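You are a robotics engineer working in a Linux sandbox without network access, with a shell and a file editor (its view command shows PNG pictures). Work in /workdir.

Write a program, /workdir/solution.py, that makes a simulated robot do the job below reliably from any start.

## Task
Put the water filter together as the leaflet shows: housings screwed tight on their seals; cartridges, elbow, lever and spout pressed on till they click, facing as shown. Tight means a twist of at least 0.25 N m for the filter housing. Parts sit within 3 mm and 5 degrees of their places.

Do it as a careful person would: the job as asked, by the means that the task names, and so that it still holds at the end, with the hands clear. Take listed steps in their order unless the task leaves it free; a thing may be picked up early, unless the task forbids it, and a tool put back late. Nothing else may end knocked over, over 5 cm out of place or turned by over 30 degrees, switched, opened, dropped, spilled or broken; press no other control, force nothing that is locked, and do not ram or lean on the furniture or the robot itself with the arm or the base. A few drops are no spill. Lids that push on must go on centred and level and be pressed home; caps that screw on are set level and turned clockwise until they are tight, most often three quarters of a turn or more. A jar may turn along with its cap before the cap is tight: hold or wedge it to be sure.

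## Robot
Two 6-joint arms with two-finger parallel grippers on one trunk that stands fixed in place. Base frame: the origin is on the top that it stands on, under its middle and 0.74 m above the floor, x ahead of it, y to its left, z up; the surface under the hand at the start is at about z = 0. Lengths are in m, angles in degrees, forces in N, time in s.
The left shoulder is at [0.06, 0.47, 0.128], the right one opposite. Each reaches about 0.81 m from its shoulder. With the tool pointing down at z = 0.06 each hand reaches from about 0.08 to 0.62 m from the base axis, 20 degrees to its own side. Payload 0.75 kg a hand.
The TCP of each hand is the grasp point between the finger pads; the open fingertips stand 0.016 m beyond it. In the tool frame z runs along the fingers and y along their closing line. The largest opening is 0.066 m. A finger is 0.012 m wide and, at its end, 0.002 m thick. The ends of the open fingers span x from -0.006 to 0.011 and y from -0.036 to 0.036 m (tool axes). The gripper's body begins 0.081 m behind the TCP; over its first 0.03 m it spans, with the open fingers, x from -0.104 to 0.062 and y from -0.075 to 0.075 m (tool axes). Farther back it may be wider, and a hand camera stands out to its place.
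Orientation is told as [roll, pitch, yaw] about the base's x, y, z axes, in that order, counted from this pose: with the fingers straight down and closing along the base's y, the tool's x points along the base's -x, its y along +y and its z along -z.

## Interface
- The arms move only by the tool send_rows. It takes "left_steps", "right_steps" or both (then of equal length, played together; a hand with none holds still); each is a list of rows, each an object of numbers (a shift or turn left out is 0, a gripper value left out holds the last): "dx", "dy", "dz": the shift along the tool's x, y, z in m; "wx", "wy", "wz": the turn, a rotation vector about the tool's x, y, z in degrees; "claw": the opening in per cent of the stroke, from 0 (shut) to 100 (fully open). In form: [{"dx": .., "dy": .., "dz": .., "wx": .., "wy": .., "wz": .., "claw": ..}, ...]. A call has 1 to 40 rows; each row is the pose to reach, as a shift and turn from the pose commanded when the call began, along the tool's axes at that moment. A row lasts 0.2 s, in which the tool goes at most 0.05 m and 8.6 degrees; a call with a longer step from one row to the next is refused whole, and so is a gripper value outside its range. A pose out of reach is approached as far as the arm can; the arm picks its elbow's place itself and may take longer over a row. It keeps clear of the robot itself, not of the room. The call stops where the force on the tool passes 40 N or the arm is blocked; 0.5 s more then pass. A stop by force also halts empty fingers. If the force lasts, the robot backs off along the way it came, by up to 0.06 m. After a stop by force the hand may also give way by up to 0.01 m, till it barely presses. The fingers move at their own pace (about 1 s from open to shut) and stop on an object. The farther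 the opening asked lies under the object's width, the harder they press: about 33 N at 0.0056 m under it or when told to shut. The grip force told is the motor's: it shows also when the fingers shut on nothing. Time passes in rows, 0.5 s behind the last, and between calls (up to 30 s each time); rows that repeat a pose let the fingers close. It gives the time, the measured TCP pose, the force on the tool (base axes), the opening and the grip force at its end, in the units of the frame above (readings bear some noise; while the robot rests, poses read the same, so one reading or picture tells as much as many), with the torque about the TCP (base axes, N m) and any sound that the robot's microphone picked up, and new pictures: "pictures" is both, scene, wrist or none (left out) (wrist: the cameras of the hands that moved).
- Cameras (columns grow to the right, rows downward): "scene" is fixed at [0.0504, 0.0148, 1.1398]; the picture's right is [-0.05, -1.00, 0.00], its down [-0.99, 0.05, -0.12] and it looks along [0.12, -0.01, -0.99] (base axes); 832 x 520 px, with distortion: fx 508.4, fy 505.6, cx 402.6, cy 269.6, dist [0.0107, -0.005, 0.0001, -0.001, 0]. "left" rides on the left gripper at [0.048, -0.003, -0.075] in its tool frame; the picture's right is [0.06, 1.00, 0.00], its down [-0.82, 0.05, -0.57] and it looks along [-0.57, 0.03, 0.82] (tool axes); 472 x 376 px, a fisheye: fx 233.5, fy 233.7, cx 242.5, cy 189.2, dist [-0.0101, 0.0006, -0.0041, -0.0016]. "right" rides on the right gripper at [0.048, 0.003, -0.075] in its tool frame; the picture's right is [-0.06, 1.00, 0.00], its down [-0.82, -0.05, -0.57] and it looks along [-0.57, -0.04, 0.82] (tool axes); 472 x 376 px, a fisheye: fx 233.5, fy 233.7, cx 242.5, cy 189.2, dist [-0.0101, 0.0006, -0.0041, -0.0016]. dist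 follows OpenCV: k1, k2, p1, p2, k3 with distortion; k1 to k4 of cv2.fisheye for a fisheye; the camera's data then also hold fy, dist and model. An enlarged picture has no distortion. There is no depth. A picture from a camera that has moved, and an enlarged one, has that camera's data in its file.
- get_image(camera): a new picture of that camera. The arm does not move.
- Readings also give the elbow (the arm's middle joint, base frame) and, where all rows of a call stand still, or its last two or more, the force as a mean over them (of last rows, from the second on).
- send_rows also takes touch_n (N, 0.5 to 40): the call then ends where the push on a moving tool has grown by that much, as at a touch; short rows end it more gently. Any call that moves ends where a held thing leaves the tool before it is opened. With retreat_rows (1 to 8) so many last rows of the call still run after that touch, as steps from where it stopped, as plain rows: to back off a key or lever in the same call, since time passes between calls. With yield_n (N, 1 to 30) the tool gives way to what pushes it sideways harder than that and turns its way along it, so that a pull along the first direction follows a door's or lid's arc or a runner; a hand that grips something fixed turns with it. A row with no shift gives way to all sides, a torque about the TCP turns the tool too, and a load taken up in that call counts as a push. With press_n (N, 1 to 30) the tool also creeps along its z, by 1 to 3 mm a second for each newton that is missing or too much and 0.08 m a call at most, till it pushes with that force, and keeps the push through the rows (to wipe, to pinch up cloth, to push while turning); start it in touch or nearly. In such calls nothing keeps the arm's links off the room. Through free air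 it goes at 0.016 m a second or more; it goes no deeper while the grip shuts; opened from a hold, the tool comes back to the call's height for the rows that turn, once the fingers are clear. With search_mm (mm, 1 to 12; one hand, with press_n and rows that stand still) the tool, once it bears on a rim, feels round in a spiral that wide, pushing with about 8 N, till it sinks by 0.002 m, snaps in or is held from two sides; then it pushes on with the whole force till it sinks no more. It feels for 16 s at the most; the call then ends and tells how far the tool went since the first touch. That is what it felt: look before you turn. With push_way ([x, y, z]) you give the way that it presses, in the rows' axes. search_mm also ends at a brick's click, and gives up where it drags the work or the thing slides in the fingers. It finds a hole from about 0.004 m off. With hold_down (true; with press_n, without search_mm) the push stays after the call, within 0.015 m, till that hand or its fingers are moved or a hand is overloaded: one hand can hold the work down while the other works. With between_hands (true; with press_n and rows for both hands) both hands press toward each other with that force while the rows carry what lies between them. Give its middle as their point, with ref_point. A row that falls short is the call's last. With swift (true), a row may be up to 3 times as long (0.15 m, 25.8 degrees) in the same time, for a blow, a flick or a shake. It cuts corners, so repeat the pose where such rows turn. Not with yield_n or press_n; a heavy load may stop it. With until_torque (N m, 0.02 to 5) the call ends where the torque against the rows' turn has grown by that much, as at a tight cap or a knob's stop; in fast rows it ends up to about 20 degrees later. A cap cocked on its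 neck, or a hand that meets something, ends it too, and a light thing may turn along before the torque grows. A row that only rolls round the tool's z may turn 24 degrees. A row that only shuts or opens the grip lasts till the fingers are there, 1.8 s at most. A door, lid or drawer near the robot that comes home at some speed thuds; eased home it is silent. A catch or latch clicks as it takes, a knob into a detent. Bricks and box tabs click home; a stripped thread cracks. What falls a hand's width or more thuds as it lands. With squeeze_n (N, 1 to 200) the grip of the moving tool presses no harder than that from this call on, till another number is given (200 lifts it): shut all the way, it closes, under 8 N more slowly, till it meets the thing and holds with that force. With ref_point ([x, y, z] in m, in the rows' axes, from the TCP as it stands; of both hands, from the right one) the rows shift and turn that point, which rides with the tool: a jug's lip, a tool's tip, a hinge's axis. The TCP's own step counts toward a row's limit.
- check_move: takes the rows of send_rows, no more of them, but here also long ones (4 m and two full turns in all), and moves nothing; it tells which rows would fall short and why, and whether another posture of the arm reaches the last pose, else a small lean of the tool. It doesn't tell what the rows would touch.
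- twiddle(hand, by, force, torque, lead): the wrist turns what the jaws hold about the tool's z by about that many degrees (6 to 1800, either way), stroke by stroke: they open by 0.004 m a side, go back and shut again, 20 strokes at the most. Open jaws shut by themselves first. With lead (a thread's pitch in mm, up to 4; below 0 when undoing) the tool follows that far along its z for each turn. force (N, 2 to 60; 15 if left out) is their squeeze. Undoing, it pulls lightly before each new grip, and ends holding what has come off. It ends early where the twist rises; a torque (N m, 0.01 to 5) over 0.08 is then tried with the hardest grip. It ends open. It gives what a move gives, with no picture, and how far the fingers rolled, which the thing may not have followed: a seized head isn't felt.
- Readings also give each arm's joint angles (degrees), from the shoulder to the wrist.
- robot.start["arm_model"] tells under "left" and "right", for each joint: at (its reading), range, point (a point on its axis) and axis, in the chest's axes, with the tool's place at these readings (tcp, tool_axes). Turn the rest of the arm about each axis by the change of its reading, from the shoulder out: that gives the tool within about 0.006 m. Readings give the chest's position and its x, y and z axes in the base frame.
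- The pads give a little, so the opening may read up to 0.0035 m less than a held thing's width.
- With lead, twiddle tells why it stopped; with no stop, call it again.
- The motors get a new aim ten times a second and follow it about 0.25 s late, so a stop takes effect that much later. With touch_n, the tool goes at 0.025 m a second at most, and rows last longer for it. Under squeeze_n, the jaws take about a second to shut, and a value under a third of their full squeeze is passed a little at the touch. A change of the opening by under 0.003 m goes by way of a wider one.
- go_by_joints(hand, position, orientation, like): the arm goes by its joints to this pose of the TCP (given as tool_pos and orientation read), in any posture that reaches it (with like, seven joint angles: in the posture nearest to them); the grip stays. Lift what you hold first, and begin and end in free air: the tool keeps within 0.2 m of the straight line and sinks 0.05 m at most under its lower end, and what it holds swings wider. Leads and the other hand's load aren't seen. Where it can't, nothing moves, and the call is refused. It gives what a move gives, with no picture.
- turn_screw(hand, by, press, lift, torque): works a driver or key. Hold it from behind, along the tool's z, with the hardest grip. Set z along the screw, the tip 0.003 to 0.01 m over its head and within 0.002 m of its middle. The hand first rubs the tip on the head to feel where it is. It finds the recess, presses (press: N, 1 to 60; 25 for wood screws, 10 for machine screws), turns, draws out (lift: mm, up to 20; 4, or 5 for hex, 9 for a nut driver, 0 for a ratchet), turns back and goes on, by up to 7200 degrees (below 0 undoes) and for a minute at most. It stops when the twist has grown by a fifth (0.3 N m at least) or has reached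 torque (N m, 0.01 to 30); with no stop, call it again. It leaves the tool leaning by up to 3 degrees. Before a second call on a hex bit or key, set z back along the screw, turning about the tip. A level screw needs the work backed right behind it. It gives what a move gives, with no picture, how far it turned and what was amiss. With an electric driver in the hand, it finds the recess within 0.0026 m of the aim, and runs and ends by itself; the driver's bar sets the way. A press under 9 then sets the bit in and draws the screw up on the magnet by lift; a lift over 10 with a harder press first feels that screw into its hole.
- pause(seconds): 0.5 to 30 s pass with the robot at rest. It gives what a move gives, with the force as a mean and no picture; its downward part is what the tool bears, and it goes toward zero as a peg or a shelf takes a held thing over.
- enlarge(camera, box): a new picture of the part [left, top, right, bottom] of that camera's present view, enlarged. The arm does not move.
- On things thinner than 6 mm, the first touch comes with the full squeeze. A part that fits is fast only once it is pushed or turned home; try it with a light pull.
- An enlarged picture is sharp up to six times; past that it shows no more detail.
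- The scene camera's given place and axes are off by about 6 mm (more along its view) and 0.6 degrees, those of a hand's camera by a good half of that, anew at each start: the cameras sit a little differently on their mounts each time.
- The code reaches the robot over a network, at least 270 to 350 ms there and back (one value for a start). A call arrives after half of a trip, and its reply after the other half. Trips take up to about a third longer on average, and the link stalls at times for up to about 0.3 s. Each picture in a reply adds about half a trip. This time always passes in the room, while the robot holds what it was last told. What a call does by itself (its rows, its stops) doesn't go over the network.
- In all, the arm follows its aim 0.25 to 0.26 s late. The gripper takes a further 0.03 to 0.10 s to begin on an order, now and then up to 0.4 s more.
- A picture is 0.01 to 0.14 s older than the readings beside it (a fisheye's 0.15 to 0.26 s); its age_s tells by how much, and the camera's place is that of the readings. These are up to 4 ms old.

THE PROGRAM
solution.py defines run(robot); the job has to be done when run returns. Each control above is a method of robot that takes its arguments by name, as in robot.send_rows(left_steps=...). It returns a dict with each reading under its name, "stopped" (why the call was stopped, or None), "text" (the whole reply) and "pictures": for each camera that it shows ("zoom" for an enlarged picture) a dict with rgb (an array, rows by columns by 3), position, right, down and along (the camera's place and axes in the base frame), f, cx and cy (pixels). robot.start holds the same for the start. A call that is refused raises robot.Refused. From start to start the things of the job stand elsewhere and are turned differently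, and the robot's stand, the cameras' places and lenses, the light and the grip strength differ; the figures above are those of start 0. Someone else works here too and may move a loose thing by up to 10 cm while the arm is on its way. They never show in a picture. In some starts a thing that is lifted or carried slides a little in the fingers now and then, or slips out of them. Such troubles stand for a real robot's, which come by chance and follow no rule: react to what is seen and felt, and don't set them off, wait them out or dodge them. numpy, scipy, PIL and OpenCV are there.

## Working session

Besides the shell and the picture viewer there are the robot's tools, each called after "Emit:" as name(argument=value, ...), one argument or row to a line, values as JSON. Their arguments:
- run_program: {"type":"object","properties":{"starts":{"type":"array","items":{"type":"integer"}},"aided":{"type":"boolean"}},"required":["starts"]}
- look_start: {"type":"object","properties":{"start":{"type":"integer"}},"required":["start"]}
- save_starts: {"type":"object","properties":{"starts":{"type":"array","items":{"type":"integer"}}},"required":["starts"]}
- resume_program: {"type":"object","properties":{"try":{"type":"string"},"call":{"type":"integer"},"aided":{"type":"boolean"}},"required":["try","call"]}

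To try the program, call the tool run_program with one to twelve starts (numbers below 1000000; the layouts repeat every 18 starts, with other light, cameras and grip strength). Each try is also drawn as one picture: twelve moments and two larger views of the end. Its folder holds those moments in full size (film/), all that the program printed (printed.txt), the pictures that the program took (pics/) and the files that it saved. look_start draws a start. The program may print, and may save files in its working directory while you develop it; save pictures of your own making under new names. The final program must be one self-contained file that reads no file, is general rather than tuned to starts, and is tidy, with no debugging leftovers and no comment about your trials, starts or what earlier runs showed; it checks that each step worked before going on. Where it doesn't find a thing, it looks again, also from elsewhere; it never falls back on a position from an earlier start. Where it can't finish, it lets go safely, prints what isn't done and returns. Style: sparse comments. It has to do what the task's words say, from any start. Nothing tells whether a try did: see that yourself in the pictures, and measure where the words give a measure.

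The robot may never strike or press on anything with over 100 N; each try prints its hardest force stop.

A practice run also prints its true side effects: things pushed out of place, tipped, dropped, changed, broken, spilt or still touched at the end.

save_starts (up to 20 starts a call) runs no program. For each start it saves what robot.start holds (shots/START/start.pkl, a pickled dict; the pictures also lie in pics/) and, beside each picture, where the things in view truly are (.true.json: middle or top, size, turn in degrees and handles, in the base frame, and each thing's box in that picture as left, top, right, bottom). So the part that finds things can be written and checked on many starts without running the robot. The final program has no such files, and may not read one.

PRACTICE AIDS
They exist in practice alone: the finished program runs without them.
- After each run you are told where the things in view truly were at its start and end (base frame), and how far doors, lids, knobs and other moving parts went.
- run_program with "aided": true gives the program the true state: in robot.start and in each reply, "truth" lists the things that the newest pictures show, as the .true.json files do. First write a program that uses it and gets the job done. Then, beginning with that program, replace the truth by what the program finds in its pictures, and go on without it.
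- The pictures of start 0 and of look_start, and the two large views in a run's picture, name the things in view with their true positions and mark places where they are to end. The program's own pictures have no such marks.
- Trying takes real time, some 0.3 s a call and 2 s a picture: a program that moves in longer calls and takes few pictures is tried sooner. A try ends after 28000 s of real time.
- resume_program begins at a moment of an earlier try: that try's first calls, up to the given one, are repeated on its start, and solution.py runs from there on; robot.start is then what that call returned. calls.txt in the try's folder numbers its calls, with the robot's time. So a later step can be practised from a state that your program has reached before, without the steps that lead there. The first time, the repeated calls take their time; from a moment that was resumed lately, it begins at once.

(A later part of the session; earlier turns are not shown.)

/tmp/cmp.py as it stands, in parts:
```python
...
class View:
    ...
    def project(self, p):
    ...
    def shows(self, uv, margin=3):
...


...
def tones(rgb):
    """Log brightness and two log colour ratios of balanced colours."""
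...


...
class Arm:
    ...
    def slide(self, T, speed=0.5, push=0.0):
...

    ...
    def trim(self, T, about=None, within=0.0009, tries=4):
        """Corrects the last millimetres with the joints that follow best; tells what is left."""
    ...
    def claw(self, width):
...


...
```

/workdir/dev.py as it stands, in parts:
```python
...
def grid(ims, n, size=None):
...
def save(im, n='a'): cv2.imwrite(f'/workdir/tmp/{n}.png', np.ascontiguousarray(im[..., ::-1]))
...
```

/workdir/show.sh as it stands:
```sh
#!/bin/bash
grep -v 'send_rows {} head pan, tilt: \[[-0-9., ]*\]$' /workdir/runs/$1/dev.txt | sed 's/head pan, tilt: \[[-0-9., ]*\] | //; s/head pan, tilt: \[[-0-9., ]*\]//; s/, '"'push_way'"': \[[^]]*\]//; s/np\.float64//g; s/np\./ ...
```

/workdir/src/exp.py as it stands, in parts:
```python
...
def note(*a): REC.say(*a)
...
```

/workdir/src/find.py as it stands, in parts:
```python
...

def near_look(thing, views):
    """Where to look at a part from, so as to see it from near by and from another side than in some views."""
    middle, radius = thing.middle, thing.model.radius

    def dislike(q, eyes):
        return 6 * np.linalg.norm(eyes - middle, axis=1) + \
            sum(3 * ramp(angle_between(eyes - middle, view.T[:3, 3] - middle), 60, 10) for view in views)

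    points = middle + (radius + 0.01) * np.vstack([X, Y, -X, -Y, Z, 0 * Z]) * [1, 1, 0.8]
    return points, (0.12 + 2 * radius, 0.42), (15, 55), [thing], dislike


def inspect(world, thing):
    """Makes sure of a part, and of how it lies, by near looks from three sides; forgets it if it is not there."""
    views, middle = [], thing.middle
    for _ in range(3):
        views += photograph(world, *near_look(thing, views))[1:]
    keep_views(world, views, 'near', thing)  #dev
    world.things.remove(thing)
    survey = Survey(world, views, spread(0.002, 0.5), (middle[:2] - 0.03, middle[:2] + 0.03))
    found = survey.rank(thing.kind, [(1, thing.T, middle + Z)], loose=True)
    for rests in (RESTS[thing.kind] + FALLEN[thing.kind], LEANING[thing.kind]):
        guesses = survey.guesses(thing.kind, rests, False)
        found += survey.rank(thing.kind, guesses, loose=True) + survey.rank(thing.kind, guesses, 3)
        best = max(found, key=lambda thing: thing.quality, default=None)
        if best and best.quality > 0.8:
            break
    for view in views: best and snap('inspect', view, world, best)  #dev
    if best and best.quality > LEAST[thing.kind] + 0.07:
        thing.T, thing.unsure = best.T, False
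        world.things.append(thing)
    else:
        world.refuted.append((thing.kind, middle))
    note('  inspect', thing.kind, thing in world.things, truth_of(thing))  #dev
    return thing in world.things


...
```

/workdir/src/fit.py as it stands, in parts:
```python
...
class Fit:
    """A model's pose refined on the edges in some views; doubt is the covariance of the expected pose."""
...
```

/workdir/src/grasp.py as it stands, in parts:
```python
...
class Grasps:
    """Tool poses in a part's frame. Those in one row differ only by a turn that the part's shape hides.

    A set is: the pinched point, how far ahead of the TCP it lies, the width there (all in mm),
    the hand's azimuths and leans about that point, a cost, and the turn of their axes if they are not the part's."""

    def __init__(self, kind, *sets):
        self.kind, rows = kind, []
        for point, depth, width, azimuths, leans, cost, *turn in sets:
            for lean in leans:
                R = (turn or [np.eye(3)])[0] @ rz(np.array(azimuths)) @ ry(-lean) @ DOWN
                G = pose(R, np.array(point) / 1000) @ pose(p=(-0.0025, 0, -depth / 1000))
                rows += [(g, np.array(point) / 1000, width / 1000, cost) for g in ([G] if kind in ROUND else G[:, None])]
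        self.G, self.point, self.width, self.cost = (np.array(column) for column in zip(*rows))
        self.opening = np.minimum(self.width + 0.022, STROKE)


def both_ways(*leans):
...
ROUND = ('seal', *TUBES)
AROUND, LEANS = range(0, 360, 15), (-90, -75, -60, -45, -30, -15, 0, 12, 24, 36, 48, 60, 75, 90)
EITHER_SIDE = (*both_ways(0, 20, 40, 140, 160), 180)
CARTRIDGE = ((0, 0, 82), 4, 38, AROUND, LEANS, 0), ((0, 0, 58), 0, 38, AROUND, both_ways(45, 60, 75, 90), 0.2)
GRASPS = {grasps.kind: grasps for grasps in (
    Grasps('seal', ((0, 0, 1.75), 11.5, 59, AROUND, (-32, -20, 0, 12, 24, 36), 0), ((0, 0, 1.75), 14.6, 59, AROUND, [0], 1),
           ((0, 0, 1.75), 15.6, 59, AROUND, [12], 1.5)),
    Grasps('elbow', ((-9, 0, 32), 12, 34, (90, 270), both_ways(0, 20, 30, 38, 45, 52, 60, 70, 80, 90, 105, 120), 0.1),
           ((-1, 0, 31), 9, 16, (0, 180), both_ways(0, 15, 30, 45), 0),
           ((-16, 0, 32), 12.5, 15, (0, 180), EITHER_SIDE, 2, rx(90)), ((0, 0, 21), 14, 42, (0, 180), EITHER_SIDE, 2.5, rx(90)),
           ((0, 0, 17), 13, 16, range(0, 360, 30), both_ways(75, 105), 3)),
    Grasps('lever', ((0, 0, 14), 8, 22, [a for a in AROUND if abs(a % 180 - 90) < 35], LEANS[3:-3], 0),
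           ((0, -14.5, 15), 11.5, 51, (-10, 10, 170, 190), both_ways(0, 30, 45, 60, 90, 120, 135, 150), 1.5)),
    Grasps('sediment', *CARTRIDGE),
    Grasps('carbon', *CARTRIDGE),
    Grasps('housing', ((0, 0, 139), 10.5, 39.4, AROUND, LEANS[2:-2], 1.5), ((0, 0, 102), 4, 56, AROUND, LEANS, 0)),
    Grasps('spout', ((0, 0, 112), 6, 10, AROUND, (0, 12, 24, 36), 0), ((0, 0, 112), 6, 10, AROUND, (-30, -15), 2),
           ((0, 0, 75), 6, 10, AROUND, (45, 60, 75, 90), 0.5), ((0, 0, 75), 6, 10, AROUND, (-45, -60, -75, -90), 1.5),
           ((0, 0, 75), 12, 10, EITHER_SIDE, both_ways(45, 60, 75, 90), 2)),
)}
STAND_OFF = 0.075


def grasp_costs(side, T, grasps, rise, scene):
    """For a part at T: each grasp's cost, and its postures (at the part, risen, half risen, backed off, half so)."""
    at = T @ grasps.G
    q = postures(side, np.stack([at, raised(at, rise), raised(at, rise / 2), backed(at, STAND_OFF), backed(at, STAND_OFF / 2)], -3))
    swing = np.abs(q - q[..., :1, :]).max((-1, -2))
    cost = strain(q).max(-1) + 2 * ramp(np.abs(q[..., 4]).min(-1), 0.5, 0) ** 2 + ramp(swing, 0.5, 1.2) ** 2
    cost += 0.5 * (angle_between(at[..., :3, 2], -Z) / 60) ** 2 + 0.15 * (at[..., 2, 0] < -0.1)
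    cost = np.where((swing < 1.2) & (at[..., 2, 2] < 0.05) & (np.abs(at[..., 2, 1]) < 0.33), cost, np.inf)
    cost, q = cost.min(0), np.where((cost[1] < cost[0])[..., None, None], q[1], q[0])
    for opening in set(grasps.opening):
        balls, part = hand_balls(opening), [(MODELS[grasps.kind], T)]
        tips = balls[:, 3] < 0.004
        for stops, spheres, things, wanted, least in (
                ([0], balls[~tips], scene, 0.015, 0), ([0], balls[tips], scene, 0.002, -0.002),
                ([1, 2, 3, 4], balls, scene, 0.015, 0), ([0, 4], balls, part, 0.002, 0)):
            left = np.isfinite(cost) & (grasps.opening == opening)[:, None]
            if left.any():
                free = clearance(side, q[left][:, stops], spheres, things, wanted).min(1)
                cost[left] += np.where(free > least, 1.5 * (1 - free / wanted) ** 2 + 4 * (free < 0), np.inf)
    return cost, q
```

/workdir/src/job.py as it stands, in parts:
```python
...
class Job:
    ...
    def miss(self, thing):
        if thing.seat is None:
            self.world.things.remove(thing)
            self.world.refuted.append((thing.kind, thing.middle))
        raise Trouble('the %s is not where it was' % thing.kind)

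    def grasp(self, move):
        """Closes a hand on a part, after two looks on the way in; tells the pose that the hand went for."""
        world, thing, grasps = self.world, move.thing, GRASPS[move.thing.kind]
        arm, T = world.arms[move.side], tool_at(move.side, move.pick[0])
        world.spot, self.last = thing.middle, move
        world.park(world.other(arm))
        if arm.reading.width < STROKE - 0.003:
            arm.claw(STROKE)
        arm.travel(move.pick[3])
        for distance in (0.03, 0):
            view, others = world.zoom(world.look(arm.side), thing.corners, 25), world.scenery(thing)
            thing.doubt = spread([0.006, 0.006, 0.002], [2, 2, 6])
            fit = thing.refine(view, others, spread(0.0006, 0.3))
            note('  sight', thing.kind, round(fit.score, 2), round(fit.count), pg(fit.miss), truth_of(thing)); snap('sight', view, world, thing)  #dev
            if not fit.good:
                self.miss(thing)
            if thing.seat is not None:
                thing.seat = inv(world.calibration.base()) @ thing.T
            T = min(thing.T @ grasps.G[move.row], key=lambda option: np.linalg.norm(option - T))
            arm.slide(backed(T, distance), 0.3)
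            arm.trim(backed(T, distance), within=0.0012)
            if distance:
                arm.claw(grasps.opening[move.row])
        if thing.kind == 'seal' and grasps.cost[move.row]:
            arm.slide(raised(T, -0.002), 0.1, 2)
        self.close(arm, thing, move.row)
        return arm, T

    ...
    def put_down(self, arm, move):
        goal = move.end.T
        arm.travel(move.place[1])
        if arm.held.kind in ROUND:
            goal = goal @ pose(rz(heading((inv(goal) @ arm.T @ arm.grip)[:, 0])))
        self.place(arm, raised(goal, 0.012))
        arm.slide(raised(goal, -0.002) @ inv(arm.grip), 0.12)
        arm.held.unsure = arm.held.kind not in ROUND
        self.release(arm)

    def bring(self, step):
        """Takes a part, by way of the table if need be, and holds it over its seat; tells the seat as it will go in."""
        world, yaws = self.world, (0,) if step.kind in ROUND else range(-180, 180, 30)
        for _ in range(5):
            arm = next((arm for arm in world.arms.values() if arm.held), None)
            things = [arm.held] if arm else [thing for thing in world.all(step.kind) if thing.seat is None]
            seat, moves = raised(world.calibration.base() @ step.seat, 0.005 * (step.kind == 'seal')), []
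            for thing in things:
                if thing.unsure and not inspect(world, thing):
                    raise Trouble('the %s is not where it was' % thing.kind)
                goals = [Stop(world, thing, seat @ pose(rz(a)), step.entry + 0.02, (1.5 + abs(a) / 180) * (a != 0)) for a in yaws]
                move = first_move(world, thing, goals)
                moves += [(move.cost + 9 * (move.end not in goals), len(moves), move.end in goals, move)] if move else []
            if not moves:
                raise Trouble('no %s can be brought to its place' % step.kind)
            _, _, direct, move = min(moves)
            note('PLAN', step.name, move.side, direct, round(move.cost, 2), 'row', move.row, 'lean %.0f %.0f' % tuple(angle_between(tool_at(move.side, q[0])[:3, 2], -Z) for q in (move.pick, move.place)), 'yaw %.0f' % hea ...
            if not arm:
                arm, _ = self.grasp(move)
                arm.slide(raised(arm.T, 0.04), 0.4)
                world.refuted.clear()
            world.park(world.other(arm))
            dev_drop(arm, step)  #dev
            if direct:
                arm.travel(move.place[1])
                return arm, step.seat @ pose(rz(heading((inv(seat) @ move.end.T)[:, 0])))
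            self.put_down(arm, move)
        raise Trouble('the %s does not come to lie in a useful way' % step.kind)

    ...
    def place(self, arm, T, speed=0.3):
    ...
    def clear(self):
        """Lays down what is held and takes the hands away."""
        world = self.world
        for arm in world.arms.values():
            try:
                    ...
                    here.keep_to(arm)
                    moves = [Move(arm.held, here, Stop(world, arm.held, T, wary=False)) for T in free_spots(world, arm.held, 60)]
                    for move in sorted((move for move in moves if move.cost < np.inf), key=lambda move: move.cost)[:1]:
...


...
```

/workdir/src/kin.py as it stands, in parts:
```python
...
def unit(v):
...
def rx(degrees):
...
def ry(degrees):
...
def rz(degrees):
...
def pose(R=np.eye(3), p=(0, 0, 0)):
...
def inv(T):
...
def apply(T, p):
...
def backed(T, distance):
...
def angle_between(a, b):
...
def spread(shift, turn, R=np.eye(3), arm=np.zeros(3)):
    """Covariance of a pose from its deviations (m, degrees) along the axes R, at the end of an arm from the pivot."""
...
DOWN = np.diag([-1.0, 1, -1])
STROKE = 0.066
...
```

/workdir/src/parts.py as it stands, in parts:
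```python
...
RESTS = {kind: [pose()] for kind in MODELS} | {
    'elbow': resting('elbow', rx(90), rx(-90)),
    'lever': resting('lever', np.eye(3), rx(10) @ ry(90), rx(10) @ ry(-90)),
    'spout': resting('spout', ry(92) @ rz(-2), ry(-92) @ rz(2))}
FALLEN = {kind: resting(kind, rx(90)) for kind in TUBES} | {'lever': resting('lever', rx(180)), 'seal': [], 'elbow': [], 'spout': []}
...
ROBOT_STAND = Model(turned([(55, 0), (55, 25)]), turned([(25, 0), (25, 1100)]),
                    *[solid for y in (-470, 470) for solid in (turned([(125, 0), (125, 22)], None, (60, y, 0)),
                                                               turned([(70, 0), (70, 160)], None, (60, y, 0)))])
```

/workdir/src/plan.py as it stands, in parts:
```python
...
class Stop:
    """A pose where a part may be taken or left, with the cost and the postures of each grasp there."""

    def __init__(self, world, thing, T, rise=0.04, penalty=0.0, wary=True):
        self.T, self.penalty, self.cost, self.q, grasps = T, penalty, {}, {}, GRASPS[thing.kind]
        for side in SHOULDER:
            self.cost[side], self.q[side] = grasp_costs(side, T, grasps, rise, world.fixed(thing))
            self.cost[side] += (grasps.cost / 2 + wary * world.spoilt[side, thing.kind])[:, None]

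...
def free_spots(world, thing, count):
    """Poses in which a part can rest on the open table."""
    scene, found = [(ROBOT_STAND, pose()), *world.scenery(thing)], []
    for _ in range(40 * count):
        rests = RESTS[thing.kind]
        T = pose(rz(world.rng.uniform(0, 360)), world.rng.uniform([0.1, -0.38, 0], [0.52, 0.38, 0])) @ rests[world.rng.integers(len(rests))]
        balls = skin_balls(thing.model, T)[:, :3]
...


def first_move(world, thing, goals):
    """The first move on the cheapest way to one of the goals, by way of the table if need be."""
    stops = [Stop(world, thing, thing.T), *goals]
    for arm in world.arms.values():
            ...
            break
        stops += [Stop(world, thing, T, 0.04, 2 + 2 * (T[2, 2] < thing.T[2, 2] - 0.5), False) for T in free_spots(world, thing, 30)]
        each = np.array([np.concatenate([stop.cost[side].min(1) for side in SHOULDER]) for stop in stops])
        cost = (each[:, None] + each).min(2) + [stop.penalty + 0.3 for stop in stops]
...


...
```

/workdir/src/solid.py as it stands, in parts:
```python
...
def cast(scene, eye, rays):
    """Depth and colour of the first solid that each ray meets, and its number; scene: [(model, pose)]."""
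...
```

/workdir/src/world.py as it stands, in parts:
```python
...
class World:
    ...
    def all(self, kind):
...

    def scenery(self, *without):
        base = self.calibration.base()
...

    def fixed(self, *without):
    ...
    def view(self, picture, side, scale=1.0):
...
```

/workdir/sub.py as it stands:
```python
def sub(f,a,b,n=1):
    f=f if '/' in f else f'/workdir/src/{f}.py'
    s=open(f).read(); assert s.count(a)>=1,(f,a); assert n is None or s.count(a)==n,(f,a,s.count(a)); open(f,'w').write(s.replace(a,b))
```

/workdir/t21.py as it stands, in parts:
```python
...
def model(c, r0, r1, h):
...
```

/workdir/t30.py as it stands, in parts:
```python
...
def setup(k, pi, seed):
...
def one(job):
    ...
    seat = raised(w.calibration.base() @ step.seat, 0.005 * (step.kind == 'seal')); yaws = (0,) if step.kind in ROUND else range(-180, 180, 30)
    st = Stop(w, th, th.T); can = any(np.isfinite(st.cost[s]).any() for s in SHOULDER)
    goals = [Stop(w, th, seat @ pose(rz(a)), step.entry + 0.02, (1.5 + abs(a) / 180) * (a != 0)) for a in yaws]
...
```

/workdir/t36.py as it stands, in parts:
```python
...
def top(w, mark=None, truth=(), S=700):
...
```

View /workdir/tmp/a.png

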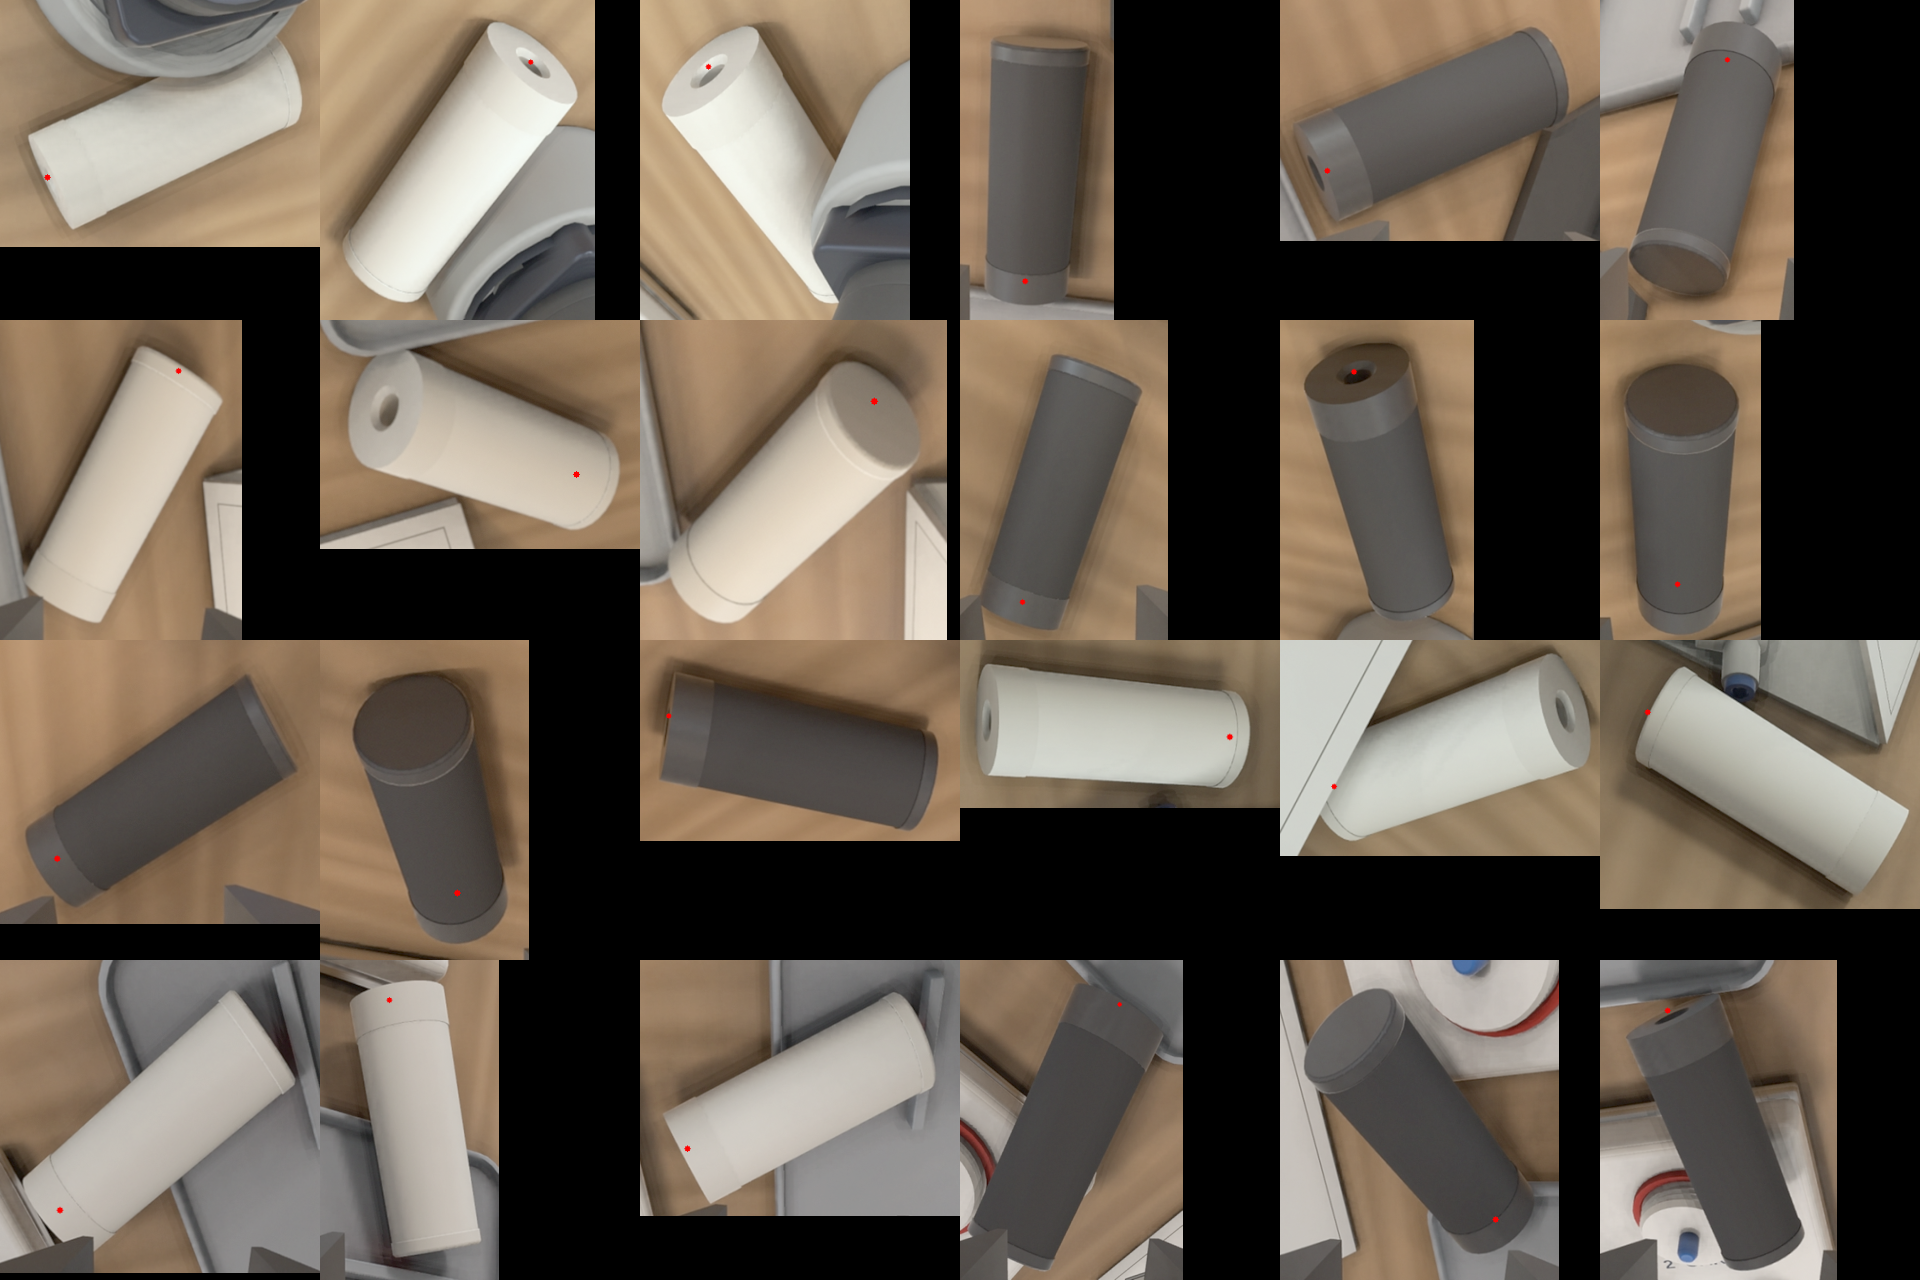

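```bash
cd /workdir; cat > tmp/e4.py <<'E'
from sub import sub
sub('grasp', '''    the hand's azimuths and leans about that point, a cost, and the turn of their axes if they are not the part's."""
''', '''    the hand's azimuths and leans about that point, a cost, and the turn of their axes if they are not the part's.
    ROUGH grasps open less widely, and only serve to get a part out of a tight place."""
''')
sub('grasp', '''            for lean in leans:
                R = (turn or [np.eye(3)])[0] @ rz(np.array(azimuths)) @ ry(-lean) @ DOWN
                G = pose(R, np.array(point) / 1000) @ pose(p=(-0.0025, 0, -depth / 1000))
                rows += [(g, np.array(point) / 1000, width / 1000, cost) for g in ([G] if kind in ROUND else G[:, None])]
        self.G, self.point, self.width, self.cost = (np.array(column) for column in zip(*rows))
        self.opening = np.minimum(self.width + 0.022, STROKE)
''', '''            point, R = np.array(point) / 1000, (turn or [np.eye(3)])[0] @ rz(np.array(azimuths))
            for lean in leans:
                G = pose(R @ ry(-lean) @ DOWN, R @ point if kind in ROUND else point) @ pose(p=(-0.0025, 0, -depth / 1000))
                rows += [(g, point, width / 1000, cost) for g in ([G] if kind in ROUND else G[:, None])]
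        self.G, self.point, self.width, self.cost = (np.array(column) for column in zip(*rows))
        self.rough = self.cost == ROUGH
        self.opening = np.minimum(self.width + np.where(self.rough, 0.01, 0.022), STROKE)
''')
s = open('src/grasp.py').read()
a, b = s.index("AROUND, LEANS = "), s.index("STAND_OFF = ")
s = s[:a] + '''AROUND, LEANS = range(0, 360, 15), (-90, -75, -60, -45, -30, -15, 0, 12, 24, 36, 48, 60, 75, 90)
EITHER_SIDE, ACROSS, ROUGH = (*both_ways(0, 20, 40, 140, 160), 180), both_ways(50, 70, 90, 110, 130), 4
CARTRIDGE = (((0, 0, 82), 4, 38, AROUND, LEANS, 0), ((0, 0, 58), 0, 38, AROUND, both_ways(45, 60, 75, 90), 0.2),
             ((0, 0, 25), 10, 38, AROUND, ACROSS, ROUGH), ((0, 0, 75), 10, 38, AROUND, ACROSS, ROUGH))
GRASPS = {grasps.kind: grasps for grasps in (
    Grasps('seal', ((0, 0, 1.75), 11.5, 59, AROUND, (-32, -20, 0, 12, 24, 36), 0), ((0, 0, 1.75), 14.6, 59, AROUND, [0], 1),
           ((0, 0, 1.75), 15.6, 59, AROUND, [12], 1.5), ((0, 27.6, 1.75), 15.6, 4, AROUND, both_ways(0, 12, 24), ROUGH)),
    Grasps('elbow', ((-9, 0, 32), 12, 34, (90, 270), both_ways(0, 20, 30, 38, 45, 52, 60, 70, 80, 90, 105, 120), 0.1),
           ((-1, 0, 31), 9, 16, (0, 180), both_ways(0, 15, 30, 45), 0),
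           ((-16, 0, 32), 12.5, 15, (0, 180), EITHER_SIDE, 2, rx(90)), ((0, 0, 21), 14, 42, (0, 180), EITHER_SIDE, 2.5, rx(90)),
           ((0, 0, 17), 13, 16, range(0, 360, 30), both_ways(75, 105), 3),
           ((-16, 0, 32), 13, 15, (0, 180), EITHER_SIDE, ROUGH, rx(90)), ((0, 0, 8), 13, 8, (90, 270), ACROSS, ROUGH)),
    Grasps('lever', ((0, 0, 14), 8, 22, [a for a in AROUND if abs(a % 180 - 90) < 35], LEANS[3:-3], 0),
           ((0, -14.5, 15), 11.5, 51, (-10, 10, 170, 190), both_ways(0, 30, 45, 60, 90, 120, 135, 150), 1.5),
           ((0, 0, 11.5), 13, 22, (90, 270), EITHER_SIDE, ROUGH), ((0, -28, 15), 13, 7.4, (90, 270), EITHER_SIDE, ROUGH),
           ((0, 0, 11.5), 12, 23, (0, 180), ACROSS, ROUGH, rx(90)), ((0, -26, 15), 14, 13.4, (0, 180), ACROSS, ROUGH, rx(90))),
    Grasps('sediment', *CARTRIDGE),
    Grasps('carbon', *CARTRIDGE),
    Grasps('housing', ((0, 0, 139), 10.5, 39.4, AROUND, LEANS[2:-2], 1.5), ((0, 0, 102), 4, 56, AROUND, LEANS, 0),
           ((0, 0, 50), 9, 56, AROUND, ACROSS, ROUGH)),
    Grasps('spout', ((0, 0, 112), 6, 10, AROUND, (0, 12, 24, 36), 0), ((0, 0, 112), 6, 10, AROUND, (-30, -15), 2),
           ((0, 0, 75), 6, 10, AROUND, (45, 60, 75, 90), 0.5), ((0, 0, 75), 6, 10, AROUND, (-45, -60, -75, -90), 1.5),
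           ((0, 0, 75), 12, 10, EITHER_SIDE, both_ways(45, 60, 75, 90), 2),
           ((0, 0, 30), 11, 21, (0, 180), ACROSS, ROUGH), ((0, 0, 115), 13.5, 10, (0, 180), ACROSS, ROUGH)),
)}
''' + s[b:]
open('src/grasp.py', 'w').write(s)
sub('grasp', "def grasp_costs(side, T, grasps, rise, scene):", "def grasp_costs(side, T, grasps, rise, scene, rough):")
sub('grasp', '''    cost = np.where((swing < 1.2) & (at[..., 2, 2] < 0.05) & (np.abs(at[..., 2, 1]) < 0.33), cost, np.inf)
''', '''    rolled = np.abs(at[..., 2, 1]) > np.where(grasps.rough, 0.55 if rough else -1, 0.33)[:, None]
    cost = np.where((swing < 1.2) & (at[..., 2, 2] < 0.05) & ~rolled, cost, np.inf)
''')
sub('plan', "def __init__(self, world, thing, T, rise=0.04, penalty=0.0, wary=True):", "def __init__(self, world, thing, T, rise=0.04, penalty=0.0, wary=True, rough=False):")
sub('plan', "rise, world.fixed(thing))", "rise, world.fixed(thing), rough)")
sub('plan', "        rests = RESTS[thing.kind]\n", "")
sub('plan', "    scene, found = [(ROBOT_STAND, pose()), *world.scenery(thing)], []\n", "    scene, found, rests = [(ROBOT_STAND, pose()), *world.scenery(thing)], [], 2 * RESTS[thing.kind] + FALLEN[thing.kind]\n")
sub('plan', "stops = [Stop(world, thing, thing.T), *goals]", "stops = [Stop(world, thing, thing.T, rough=True), *goals]")
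sub('plan', '''        stops += [Stop(world, thing, T, 0.04, 2 + 2 * (T[2, 2] < thing.T[2, 2] - 0.5), False) for T in free_spots(world, thing, 30)]
''', '''        stops += [Stop(world, thing, T, penalty=2 + 2 * (T[2, 2] < thing.T[2, 2] - 0.5), wary=False, rough=bearable > 4)
                  for T in free_spots(world, thing, 30)]
''')
sub('job', "Stop(world, arm.held, T, wary=False))", "Stop(world, arm.held, T, wary=False, rough=True))")
sub('job', '''            arm.slide(backed(T, distance), 0.3)
            arm.trim(backed(T, distance), within=0.0012)
            if distance:
                arm.claw(grasps.opening[move.row])
''', '''            thing.T = T @ inv(grasps.G[move.row, 0])
            if distance:
                arm.claw(grasps.opening[move.row])
            arm.slide(backed(T, distance), 0.3)
            arm.trim(backed(T, distance), within=0.0012)
''')
sub('job', "arm.held.unsure = arm.held.kind not in ROUND", "arm.held.unsure = arm.held.kind not in ROUND or goal[2, 2] < 0.9 or GRASPS[arm.held.kind].rough[arm.row]")
sub('job', '''            if not moves:
                raise''', '''            if not moves:
                for thing in [] if arm else things:
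                    world.forget(thing)
                raise''')
sub('job', '''            self.world.things.remove(thing)
            self.world.refuted.append((thing.kind, thing.middle))
''', '''            self.world.forget(thing)
''')
sub('world', '''    def scenery(self, *without):''', '''    def forget(self, thing):
        """Takes a thing for mistaken, so that other matches come first when it is sought again."""
        self.things.remove(thing)
        self.refuted.append((thing.kind, thing.middle))

    def scenery(self, *without):''')
sub('find', '''        return 6 * np.linalg.norm(eyes - middle, axis=1) + \\
''', '''        return 6 * np.linalg.norm(eyes - middle, axis=1) - 3 * np.abs(unit(eyes - middle) @ axis) + \\
''')
sub('find', '''    middle, radius = thing.middle, thing.model.radius
''', '''    middle, radius, axis = thing.middle, thing.model.radius, thing.T[:3, 2] * fallen_cartridge(thing)
''')
sub('find', '''def near_look(thing, views):''', '''def fallen_cartridge(thing):
    return thing.kind in ('sediment', 'carbon') and abs(thing.T[2, 2]) < 0.7


def bore_shows(view, thing, others):
    """Above zero if a view shows a cartridge's bore at its foot, or a plain head; below zero if the other way round."""
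    T, eye, sign = Fit([view], thing.model, thing.T, spread(0.002, 1), others).T, view.T[:3, 3], 0
    for height, outward in ((0, -1), (2 * thing.model.half[2], 1)):
        p = apply(T, np.vstack([rz(np.arange(0, 360, 30)) @ [r, 0, height] for r in (0.002, 0.005, 0.011)]))
        hidden = cast([*others, *view.blockers], eye, unit(p - eye))[0] < np.linalg.norm(p - eye, axis=1)
        if angle_between(eye - p[0], outward * T[:3, 2]) < 72 and view.shows(view.project(p)).all() and not hidden.any():
            y = tones(cv2.remap(view.image, np.float32(view.project(p)[None]), None, cv2.INTER_LINEAR))[0]
            note('  bore', outward, '%.2f' % np.ptp(np.percentile(y, (10, 90))))  #dev
            sign += outward * (0.07 - min(0.2, np.ptp(np.percentile(y, (10, 90)))))
    return sign


def near_look(thing, views):''')
sub('find', '''        thing.T, thing.unsure = best.T, False
''', '''        thing.T, thing.unsure = best.T, False
        if fallen_cartridge(thing) and sum(bore_shows(view, thing, world.scenery()) for view in views) < 0:
            thing.T = thing.T @ pose(rx(180), 2 * thing.model.middle)
''')
E
python tmp/e4.py; R=runs/024_start; OMP_NUM_THREADS=1 python t34.py ${R}72/near0624.pkl ${R}74/near1311.pkl ${R}76/near0527.pkl ${R}76/near0615.pkl ${R}78/near1077.pkl ${R}80/near0558.pkl ${R}82/near0573.pkl ${R}82/near0760.pkl | grep -v rank; OMP_NUM_THREADS=1 python t36.py
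```

```text
  bore -1 0.88
  bore -1 0.79
  inspect sediment True est-true [-3.2, 2.5, 0.6] yaw -172.5/8 tilt 89.7/90
runs/024_start72/near0624.pkl True
  bore -1 0.07
  inspect carbon True est-true [2.3, 0.2, -4.4] yaw 82.7/-96 tilt 89.0/90
runs/024_start74/near1311.pkl True
  bore -1 1.06
  bore 1 0.07
  inspect sediment True est-true [9.6, -10.1, 1.8] yaw 138.9/-41 tilt 89.7/90
runs/024_start76/near0527.pkl True
  bore 1 0.79
  bore -1 0.07
  inspect carbon True est-true [6.6, -4.7, -0.1] yaw 93.6/95 tilt 90.6/90
runs/024_start76/near0615.pkl True
  bore 1 0.08
  inspect carbon True est-true [-12.1, 4.8, -2.4] yaw -58.3/123 tilt 90.3/90
runs/024_start78/near1077.pkl True
  bore -1 0.91
  inspect sediment True est-true [-8.8, 4.2, -2.4] yaw 78.8/-101 tilt 90.2/90
runs/024_start80/near0558.pkl True
  inspect sediment True est-true [-2.9, 3.2, -1.1] yaw -156.0/-173 tilt 97.3/97
runs/024_start82/near0573.pkl True
  bore 1 0.05
  inspect carbon True est-true [-3.1, 2.8, -1.9] yaw 31.1/28 tilt 65.2/65
runs/024_start82/near0760.pkl True
72_0727 sediment [ 0.065 -0.016  0.02 ] [-0.13  0.99  0.  ] {'left': 0, 'right': 0} [0.067, -0.015, 0.019]
74_1009 lever [ 0.267 -0.02   0.006] [ 1.    0.03 -0.  ] {'left': 0, 'right': 0} [0.27, -0.021, 0.008]
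76_0471 lever [ 0.249 -0.166  0.007] [ 0.11  0.99 -0.03] {'left': 0, 'right': 0} [0.244, -0.16, 0.008]
78_0928 sediment [0.533 0.091 0.018] [ 0.01  1.   -0.  ] {'left': 0, 'right': 0} [0.271, 0.059, 0.05]
78_1164 carbon [ 0.215 -0.039  0.017] [-0.85 -0.53  0.01] {'left': 1, 'right': 1} [0.227, -0.043, 0.019]
80_0410 elbow [0.594 0.237 0.009] [-0.95 -0.31 -0.  ] {'left': 0, 'right': 0} [0.604, 0.236, 0.011]
80_0559 sediment [0.559 0.291 0.016] [ 0.98 -0.19 -0.  ] {'left': 0, 'right': 0} [0.568, 0.287, 0.019]
```

```bash
cd /workdir; sed -i 's/st = Stop(w, th, th.T)/st = Stop(w, th, th.T, rough=True)/' t30.py t36.py; OMP_NUM_THREADS=1 python t36.py; time OMP_NUM_THREADS=1 python t30.py 1,2,3,5,8 16
```

```text
72_0727 sediment [ 0.065 -0.016  0.02 ] [-0.13  0.99  0.  ] {'left': 1, 'right': 12} [0.067, -0.015, 0.019]
74_1009 lever [ 0.267 -0.02   0.006] [ 1.    0.03 -0.  ] {'left': 5, 'right': 8} [0.27, -0.021, 0.008]
76_0471 lever [ 0.249 -0.166  0.007] [ 0.11  0.99 -0.03] {'left': 0, 'right': 0} [0.244, -0.16, 0.008]
78_0928 sediment [0.533 0.091 0.018] [ 0.01  1.   -0.  ] {'left': 0, 'right': 0} [0.271, 0.059, 0.05]
78_1164 carbon [ 0.215 -0.039  0.017] [-0.85 -0.53  0.01] {'left': 30, 'right': 21} [0.227, -0.043, 0.019]
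80_0410 elbow [0.594 0.237 0.009] [-0.95 -0.31 -0.  ] {'left': 0, 'right': 0} [0.604, 0.236, 0.011]
80_0559 sediment [0.559 0.291 0.016] [ 0.98 -0.19 -0.  ] {'left': 19, 'right': 0} [0.568, 0.287, 0.019]
second seal 0 n 16 graspable 12 plan 12 direct 7 cost [4.6 7.9] cpu 2.1 no grasp [1, 5, 11, 12] no plan []
elbow 0 n 16 graspable 16 plan 16 direct 11 cost [3.3 5.5] cpu 1.4 no grasp [] no plan []
elbow 1 n 16 graspable 15 plan 15 direct 5 cost [4.2 7.7] cpu 1.8 no grasp [4] no plan []
lever 0 n 16 graspable 14 plan 14 direct 13 cost [0.3 2.8] cpu 1.0 no grasp [1, 12] no plan []
lever 1 n 16 graspable 15 plan 15 direct 5 cost [6.1 9.6] cpu 2.8 no grasp [3] no plan []
lever 2 n 16 graspable 16 plan 15 direct 4 cost [4.9 7.6] cpu 3.8 no grasp [] no plan [12]
lever 3 n 16 graspable 14 plan 14 direct 0 cost [6.1 6.9] cpu 3.6 no grasp [3, 4] no plan []
carbon cartridge 0 n 16 graspable 16 plan 16 direct 16 cost [0.2 0.7] cpu 0.5 no grasp [] no plan []
carbon cartridge 1 n 16 graspable 16 plan 16 direct 12 cost [1.6 6.3] cpu 2.2 no grasp [] no plan []
spout 0 n 16 graspable 16 plan 16 direct 12 cost [5.2 6.2] cpu 5.3 no grasp [] no plan []
spout 1 n 16 graspable 14 plan 14 direct 12 cost [5.5 7.4] cpu 4.1 no grasp [6, 8] no plan []
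real	3m54.416s
user	7m43.971s
sys	0m0.538s
```

```bash
cd /workdir; python - <<'E'
from sub import sub
sub('find', "sign += outward * (0.07 - min(0.2, np.ptp(np.percentile(y, (10, 90)))))", "sign += outward * (0.3 - np.ptp(np.percentile(y, (10, 90))))")
E
cat > q.py <<'E'
from t30 import *
from t36 import top
ims=[]
for job in [(1,0,1),(1,0,5),(1,0,11),(1,0,12),(3,0,1),(3,0,12),(3,1,3),(8,1,6),(8,1,8)]:
    w, step, th, lift = setup(*job); im = top(w, th, S=440); cv2.putText(im, '%s %.3f' % (job, lift), (10,30), 0, 0.8, (0,0,0), 2); ims.append(im[...,::-1])
save(grid(ims,3))
E
python q.py
```

```text
(no output)
```

View /workdir/tmp/a.png

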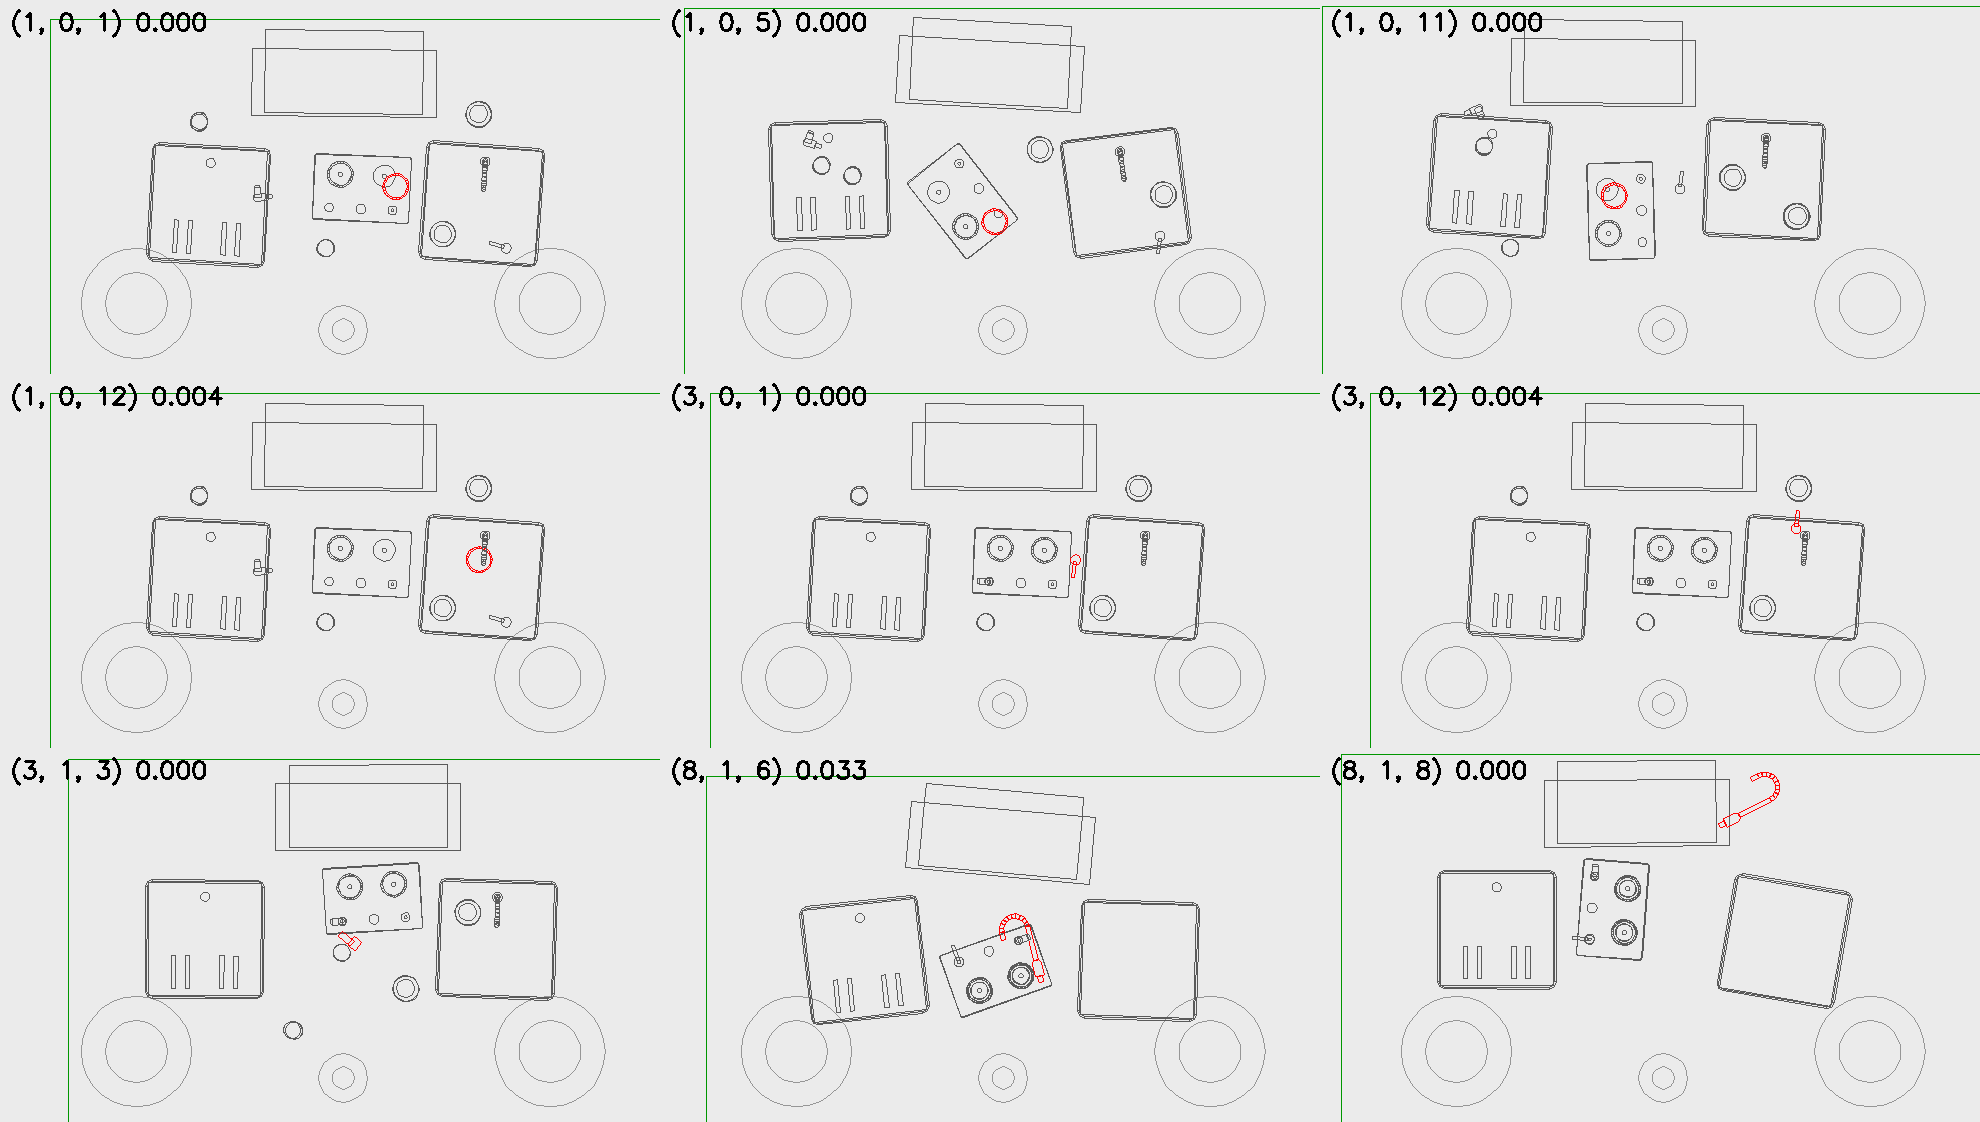

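```bash
cd /workdir; ./show.sh 024_start78 | awk -F'[][ ]' '$2>=317 && $2<=392' | grep -vE 'review|rank|sweep' | cut -c1-200;  ./show.sh 024_start72 | awk -F'[][ ]' '$2>=1340 && $2<=1640' | grep -vE 'review|rank|sweep' | cut -c1-200 | head -70
```

```text
[317 728s]   inspect seal True est-true [-10.7,4.6,0.6] yaw -1.2/66 tilt 0.3/0
[318 736s] PLAN second seal left False 4.38 row 6 lean 0 0 yaw 84
[321 744s]   sight seal 0.84 475 [1.0,-2.3,-1.3] [0.2,0.3,2.9] est-true [-9.8,2.3,-0.6] yaw 1.7/66 tilt 0.1/0
[325 749s]   sight seal 0.79 462 [0.1,0.5,-0.1] [-0.2,0.0,-0.6] est-true [-9.7,2.8,-0.7] yaw 1.0/66 tilt 0.1/0
[328 756s]   width 57.6
[335 774s] PLAN second seal right True 1.19 row 6 lean 0 0 yaw 0
[339 785s]   sight seal 0.95 492 [-1.3,1.7,-1.4] [-0.6,0.5,0.1] est-true [-12.3,5.2,-0.3] yaw -33.0/31 tilt 1.0/0
[346 794s]   sight seal 0.0 480 [0.6,-0.1,0.0] [-0.0,-0.0,-0.1] est-true [63.7,27.2,-0.3] yaw -33.0/30 tilt 1.0/0
[346 794s] TROUBLE the seal is not where it was
[350 804s]   inspect base (True_,(0.96),235,'[-0.1,-0.3,0.2] [-0.0,-0.0,0.1]')
[370 841s]   inspect seal True est-true [-10.8,4.6,-0.5] yaw -1.1/30 tilt 0.7/0
[371 848s] PLAN second seal right True 8.16 row 7 lean 12 12 yaw 0
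[374 860s]   sight seal 0.85 458 [-1.1,-0.6,0.1] [-0.7,0.4,4.0] est-true [-12.0,4.0,-0.4] yaw 2.9/30 tilt 0.3/0
[382 871s]   sight seal 0.83 456 [-0.0,-0.2,-0.2] [-0.3,-0.1,2.1] est-true [-12.0,3.8,-0.6] yaw 5.0/30 tilt 0.4/0
[387 881s]   width 57.5
[389 890s] send_rows {} stopped in row 25 (right hand): the held thing left the tool; the commanded pose is now the measured one
[389 890s] TROUBLE the seal slipped out of the fingers
[389 890s] FAILED second seal
[392 899s] DONE second seal
[392 899s] PLAN elbow left True 3.07 row 33 lean 38 52 yaw 60
[1374 3035s]   inspect spout True est-true [-4.0,3.5,2.9] yaw 19.8/142 tilt 87.7/93
[1437 3166s]   inspect spout True est-true [-2.8,2.4,-3.7] yaw 121.5/142 tilt 92.2/93
[1438 3174s] PLAN spout right True 6.74 row 405 lean 17 75 yaw -150
[1442 3187s]   sight spout 0.68 256 [-2.5,2.1,-2.7] [0.2,-0.3,0.4] est-true [-5.2,4.5,-3.9] yaw 129.0/142 tilt 92.3/93
[1449 3196s]   sight spout 0.67 241 [-0.1,-0.4,-2.2] [-2.4,0.4,0.4] est-true [-5.4,4.0,-2.9] yaw 105.0/142 tilt 93.5/93
[1455 3207s]   width 8.6
[1462 3223s]   base 0.92/178 anchor 0.82/269 [0.9,0.5,-0.1] [0.0,0.1,0.3]
[1462 3223s]   match 7 0.51 ['44','47','17','-72','-14','6','-14'] ['0.36/186','0.42/240']
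[1462 3223s]   measure [-2.0,-0.9,-0.4] [-0.4,0.9,-0.5] est-true [-1.0,1.2,1.2] yaw -57.8/-58 tilt 1.1/1
[1471 3236s]   base 0.92/192 anchor 0.83/273 [1.2,0.4,0.1] [0.1,0.1,0.4]
[1471 3236s]   match 7 0.50 ['43','42','34','-76','23','-6','-6'] ['0.52/256','0.26/174']
[1471 3236s]   measure [-0.3,-0.5,-0.7] [0.0,0.0,-1.2] est-true [-1.8,0.8,-0.4] yaw -57.7/-58 tilt 0.5/1
[1474 3246s]   hover [0.6,-0.3,19.5] [-0.1,0.3,0.1]
[1475 3248s]   lowered 0 [0.1,0.8,12.6] [0.1,0.2,0.2] F [2,0,5] T [-0.19,0.19,0.28] []
[1476 3250s]   lowered 1 [-0.0,0.1,5.0] [-0.2,0.3,-0.2] F [4,6,4] T [0.14,0.31,0.21] []
[1482 3255s]   base 0.84/219 anchor 0.83/296 [-0.6,0.5,-0.5] [-0.1,0.0,0.1]
[1482 3255s]   match 14 0.66 ['128','128','122','94','123','57','72','87','67','94','81','78','55','91'] ['0.60/249','0.65/192']
[1482 3255s]   check spout 1.9 tilt 0.6 yaw -150.5 TRUE mid [-13.7,-24.1,118.0] yaw -151 tilt 1
[1482 3255s] STROKE left 44 123 2.3
[1486 3276s]   sight spout 0.64 421 [2.8,5.5,1.4] [3.6,-1.7,0.9] est-true [1.7,5.9,0.5] yaw -56.2/-57 tilt 3.5/1
[1490 3282s]   sight spout 0.69 358 [-1.3,2.1,2.9] [0.1,0.7,-4.9] est-true [0.4,8.0,3.1] yaw -61.1/-57 tilt 3.4/1
[1494 3289s]   width 8.7
[1495 3295s] send_rows {} heard: snap
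[1496 3301s] send_rows {} heard: pop
[1498 3306s] STROKE left 41 32 1.7
[1502 3311s]   sight spout 0.74 399 [0.9,5.1,1.8] [4.2,-0.7,8.9] est-true [-7.4,5.6,5.8] yaw 70.6/72 tilt 3.3/3
[1506 3316s]   sight spout 0.75 374 [-2.3,0.6,1.5] [0.4,0.2,2.9] est-true [-9.7,6.1,7.2] yaw 73.4/72 tilt 3.7/3
[1512 3327s]   width 0.0
[1512 3327s] TROUBLE the fingers missed the spout
[1519 3341s]   inspect base (True_,(0.94),129,'[-1.2,0.3,0.1] [0.0,0.0,0.0]')
[1618 3573s] STROKE left 40 20 1.7
[1622 3579s]   sight spout 0.75 362 [3.0,-1.9,-0.2] [-1.1,-0.3,-4.0] est-true [-7.8,4.7,7.0] yaw 69.5/71 tilt 2.9/2
[1626 3584s]   sight spout 0.73 367 [0.1,0.5,-2.2] [-0.1,-0.4,-0.7] est-true [-7.7,5.2,4.9] yaw 68.8/71 tilt 2.6/2
[1631 3593s]   width 0.1
[1631 3593s] TROUBLE the fingers missed the spout
[1631 3593s] FAILED spout
[1635 3605s] DONE spout
[1638 3609s]   base 0.94/331 anchor 0.94/331 [1.2,-0.2,0.2] [-0.0,-0.0,0.0]
[1638 3609s]   match 1 0.89 ['44'] ['0.89/98']
[1638 3609s]   check elbow -0.2 tilt 0.2 yaw 1.2 TRUE mid [-81.4,-46.4,55.0] yaw 1 tilt 0
[1638 3609s] Traceback (most recent call last):
[1638 3609s] END cpu 574.204322379
```

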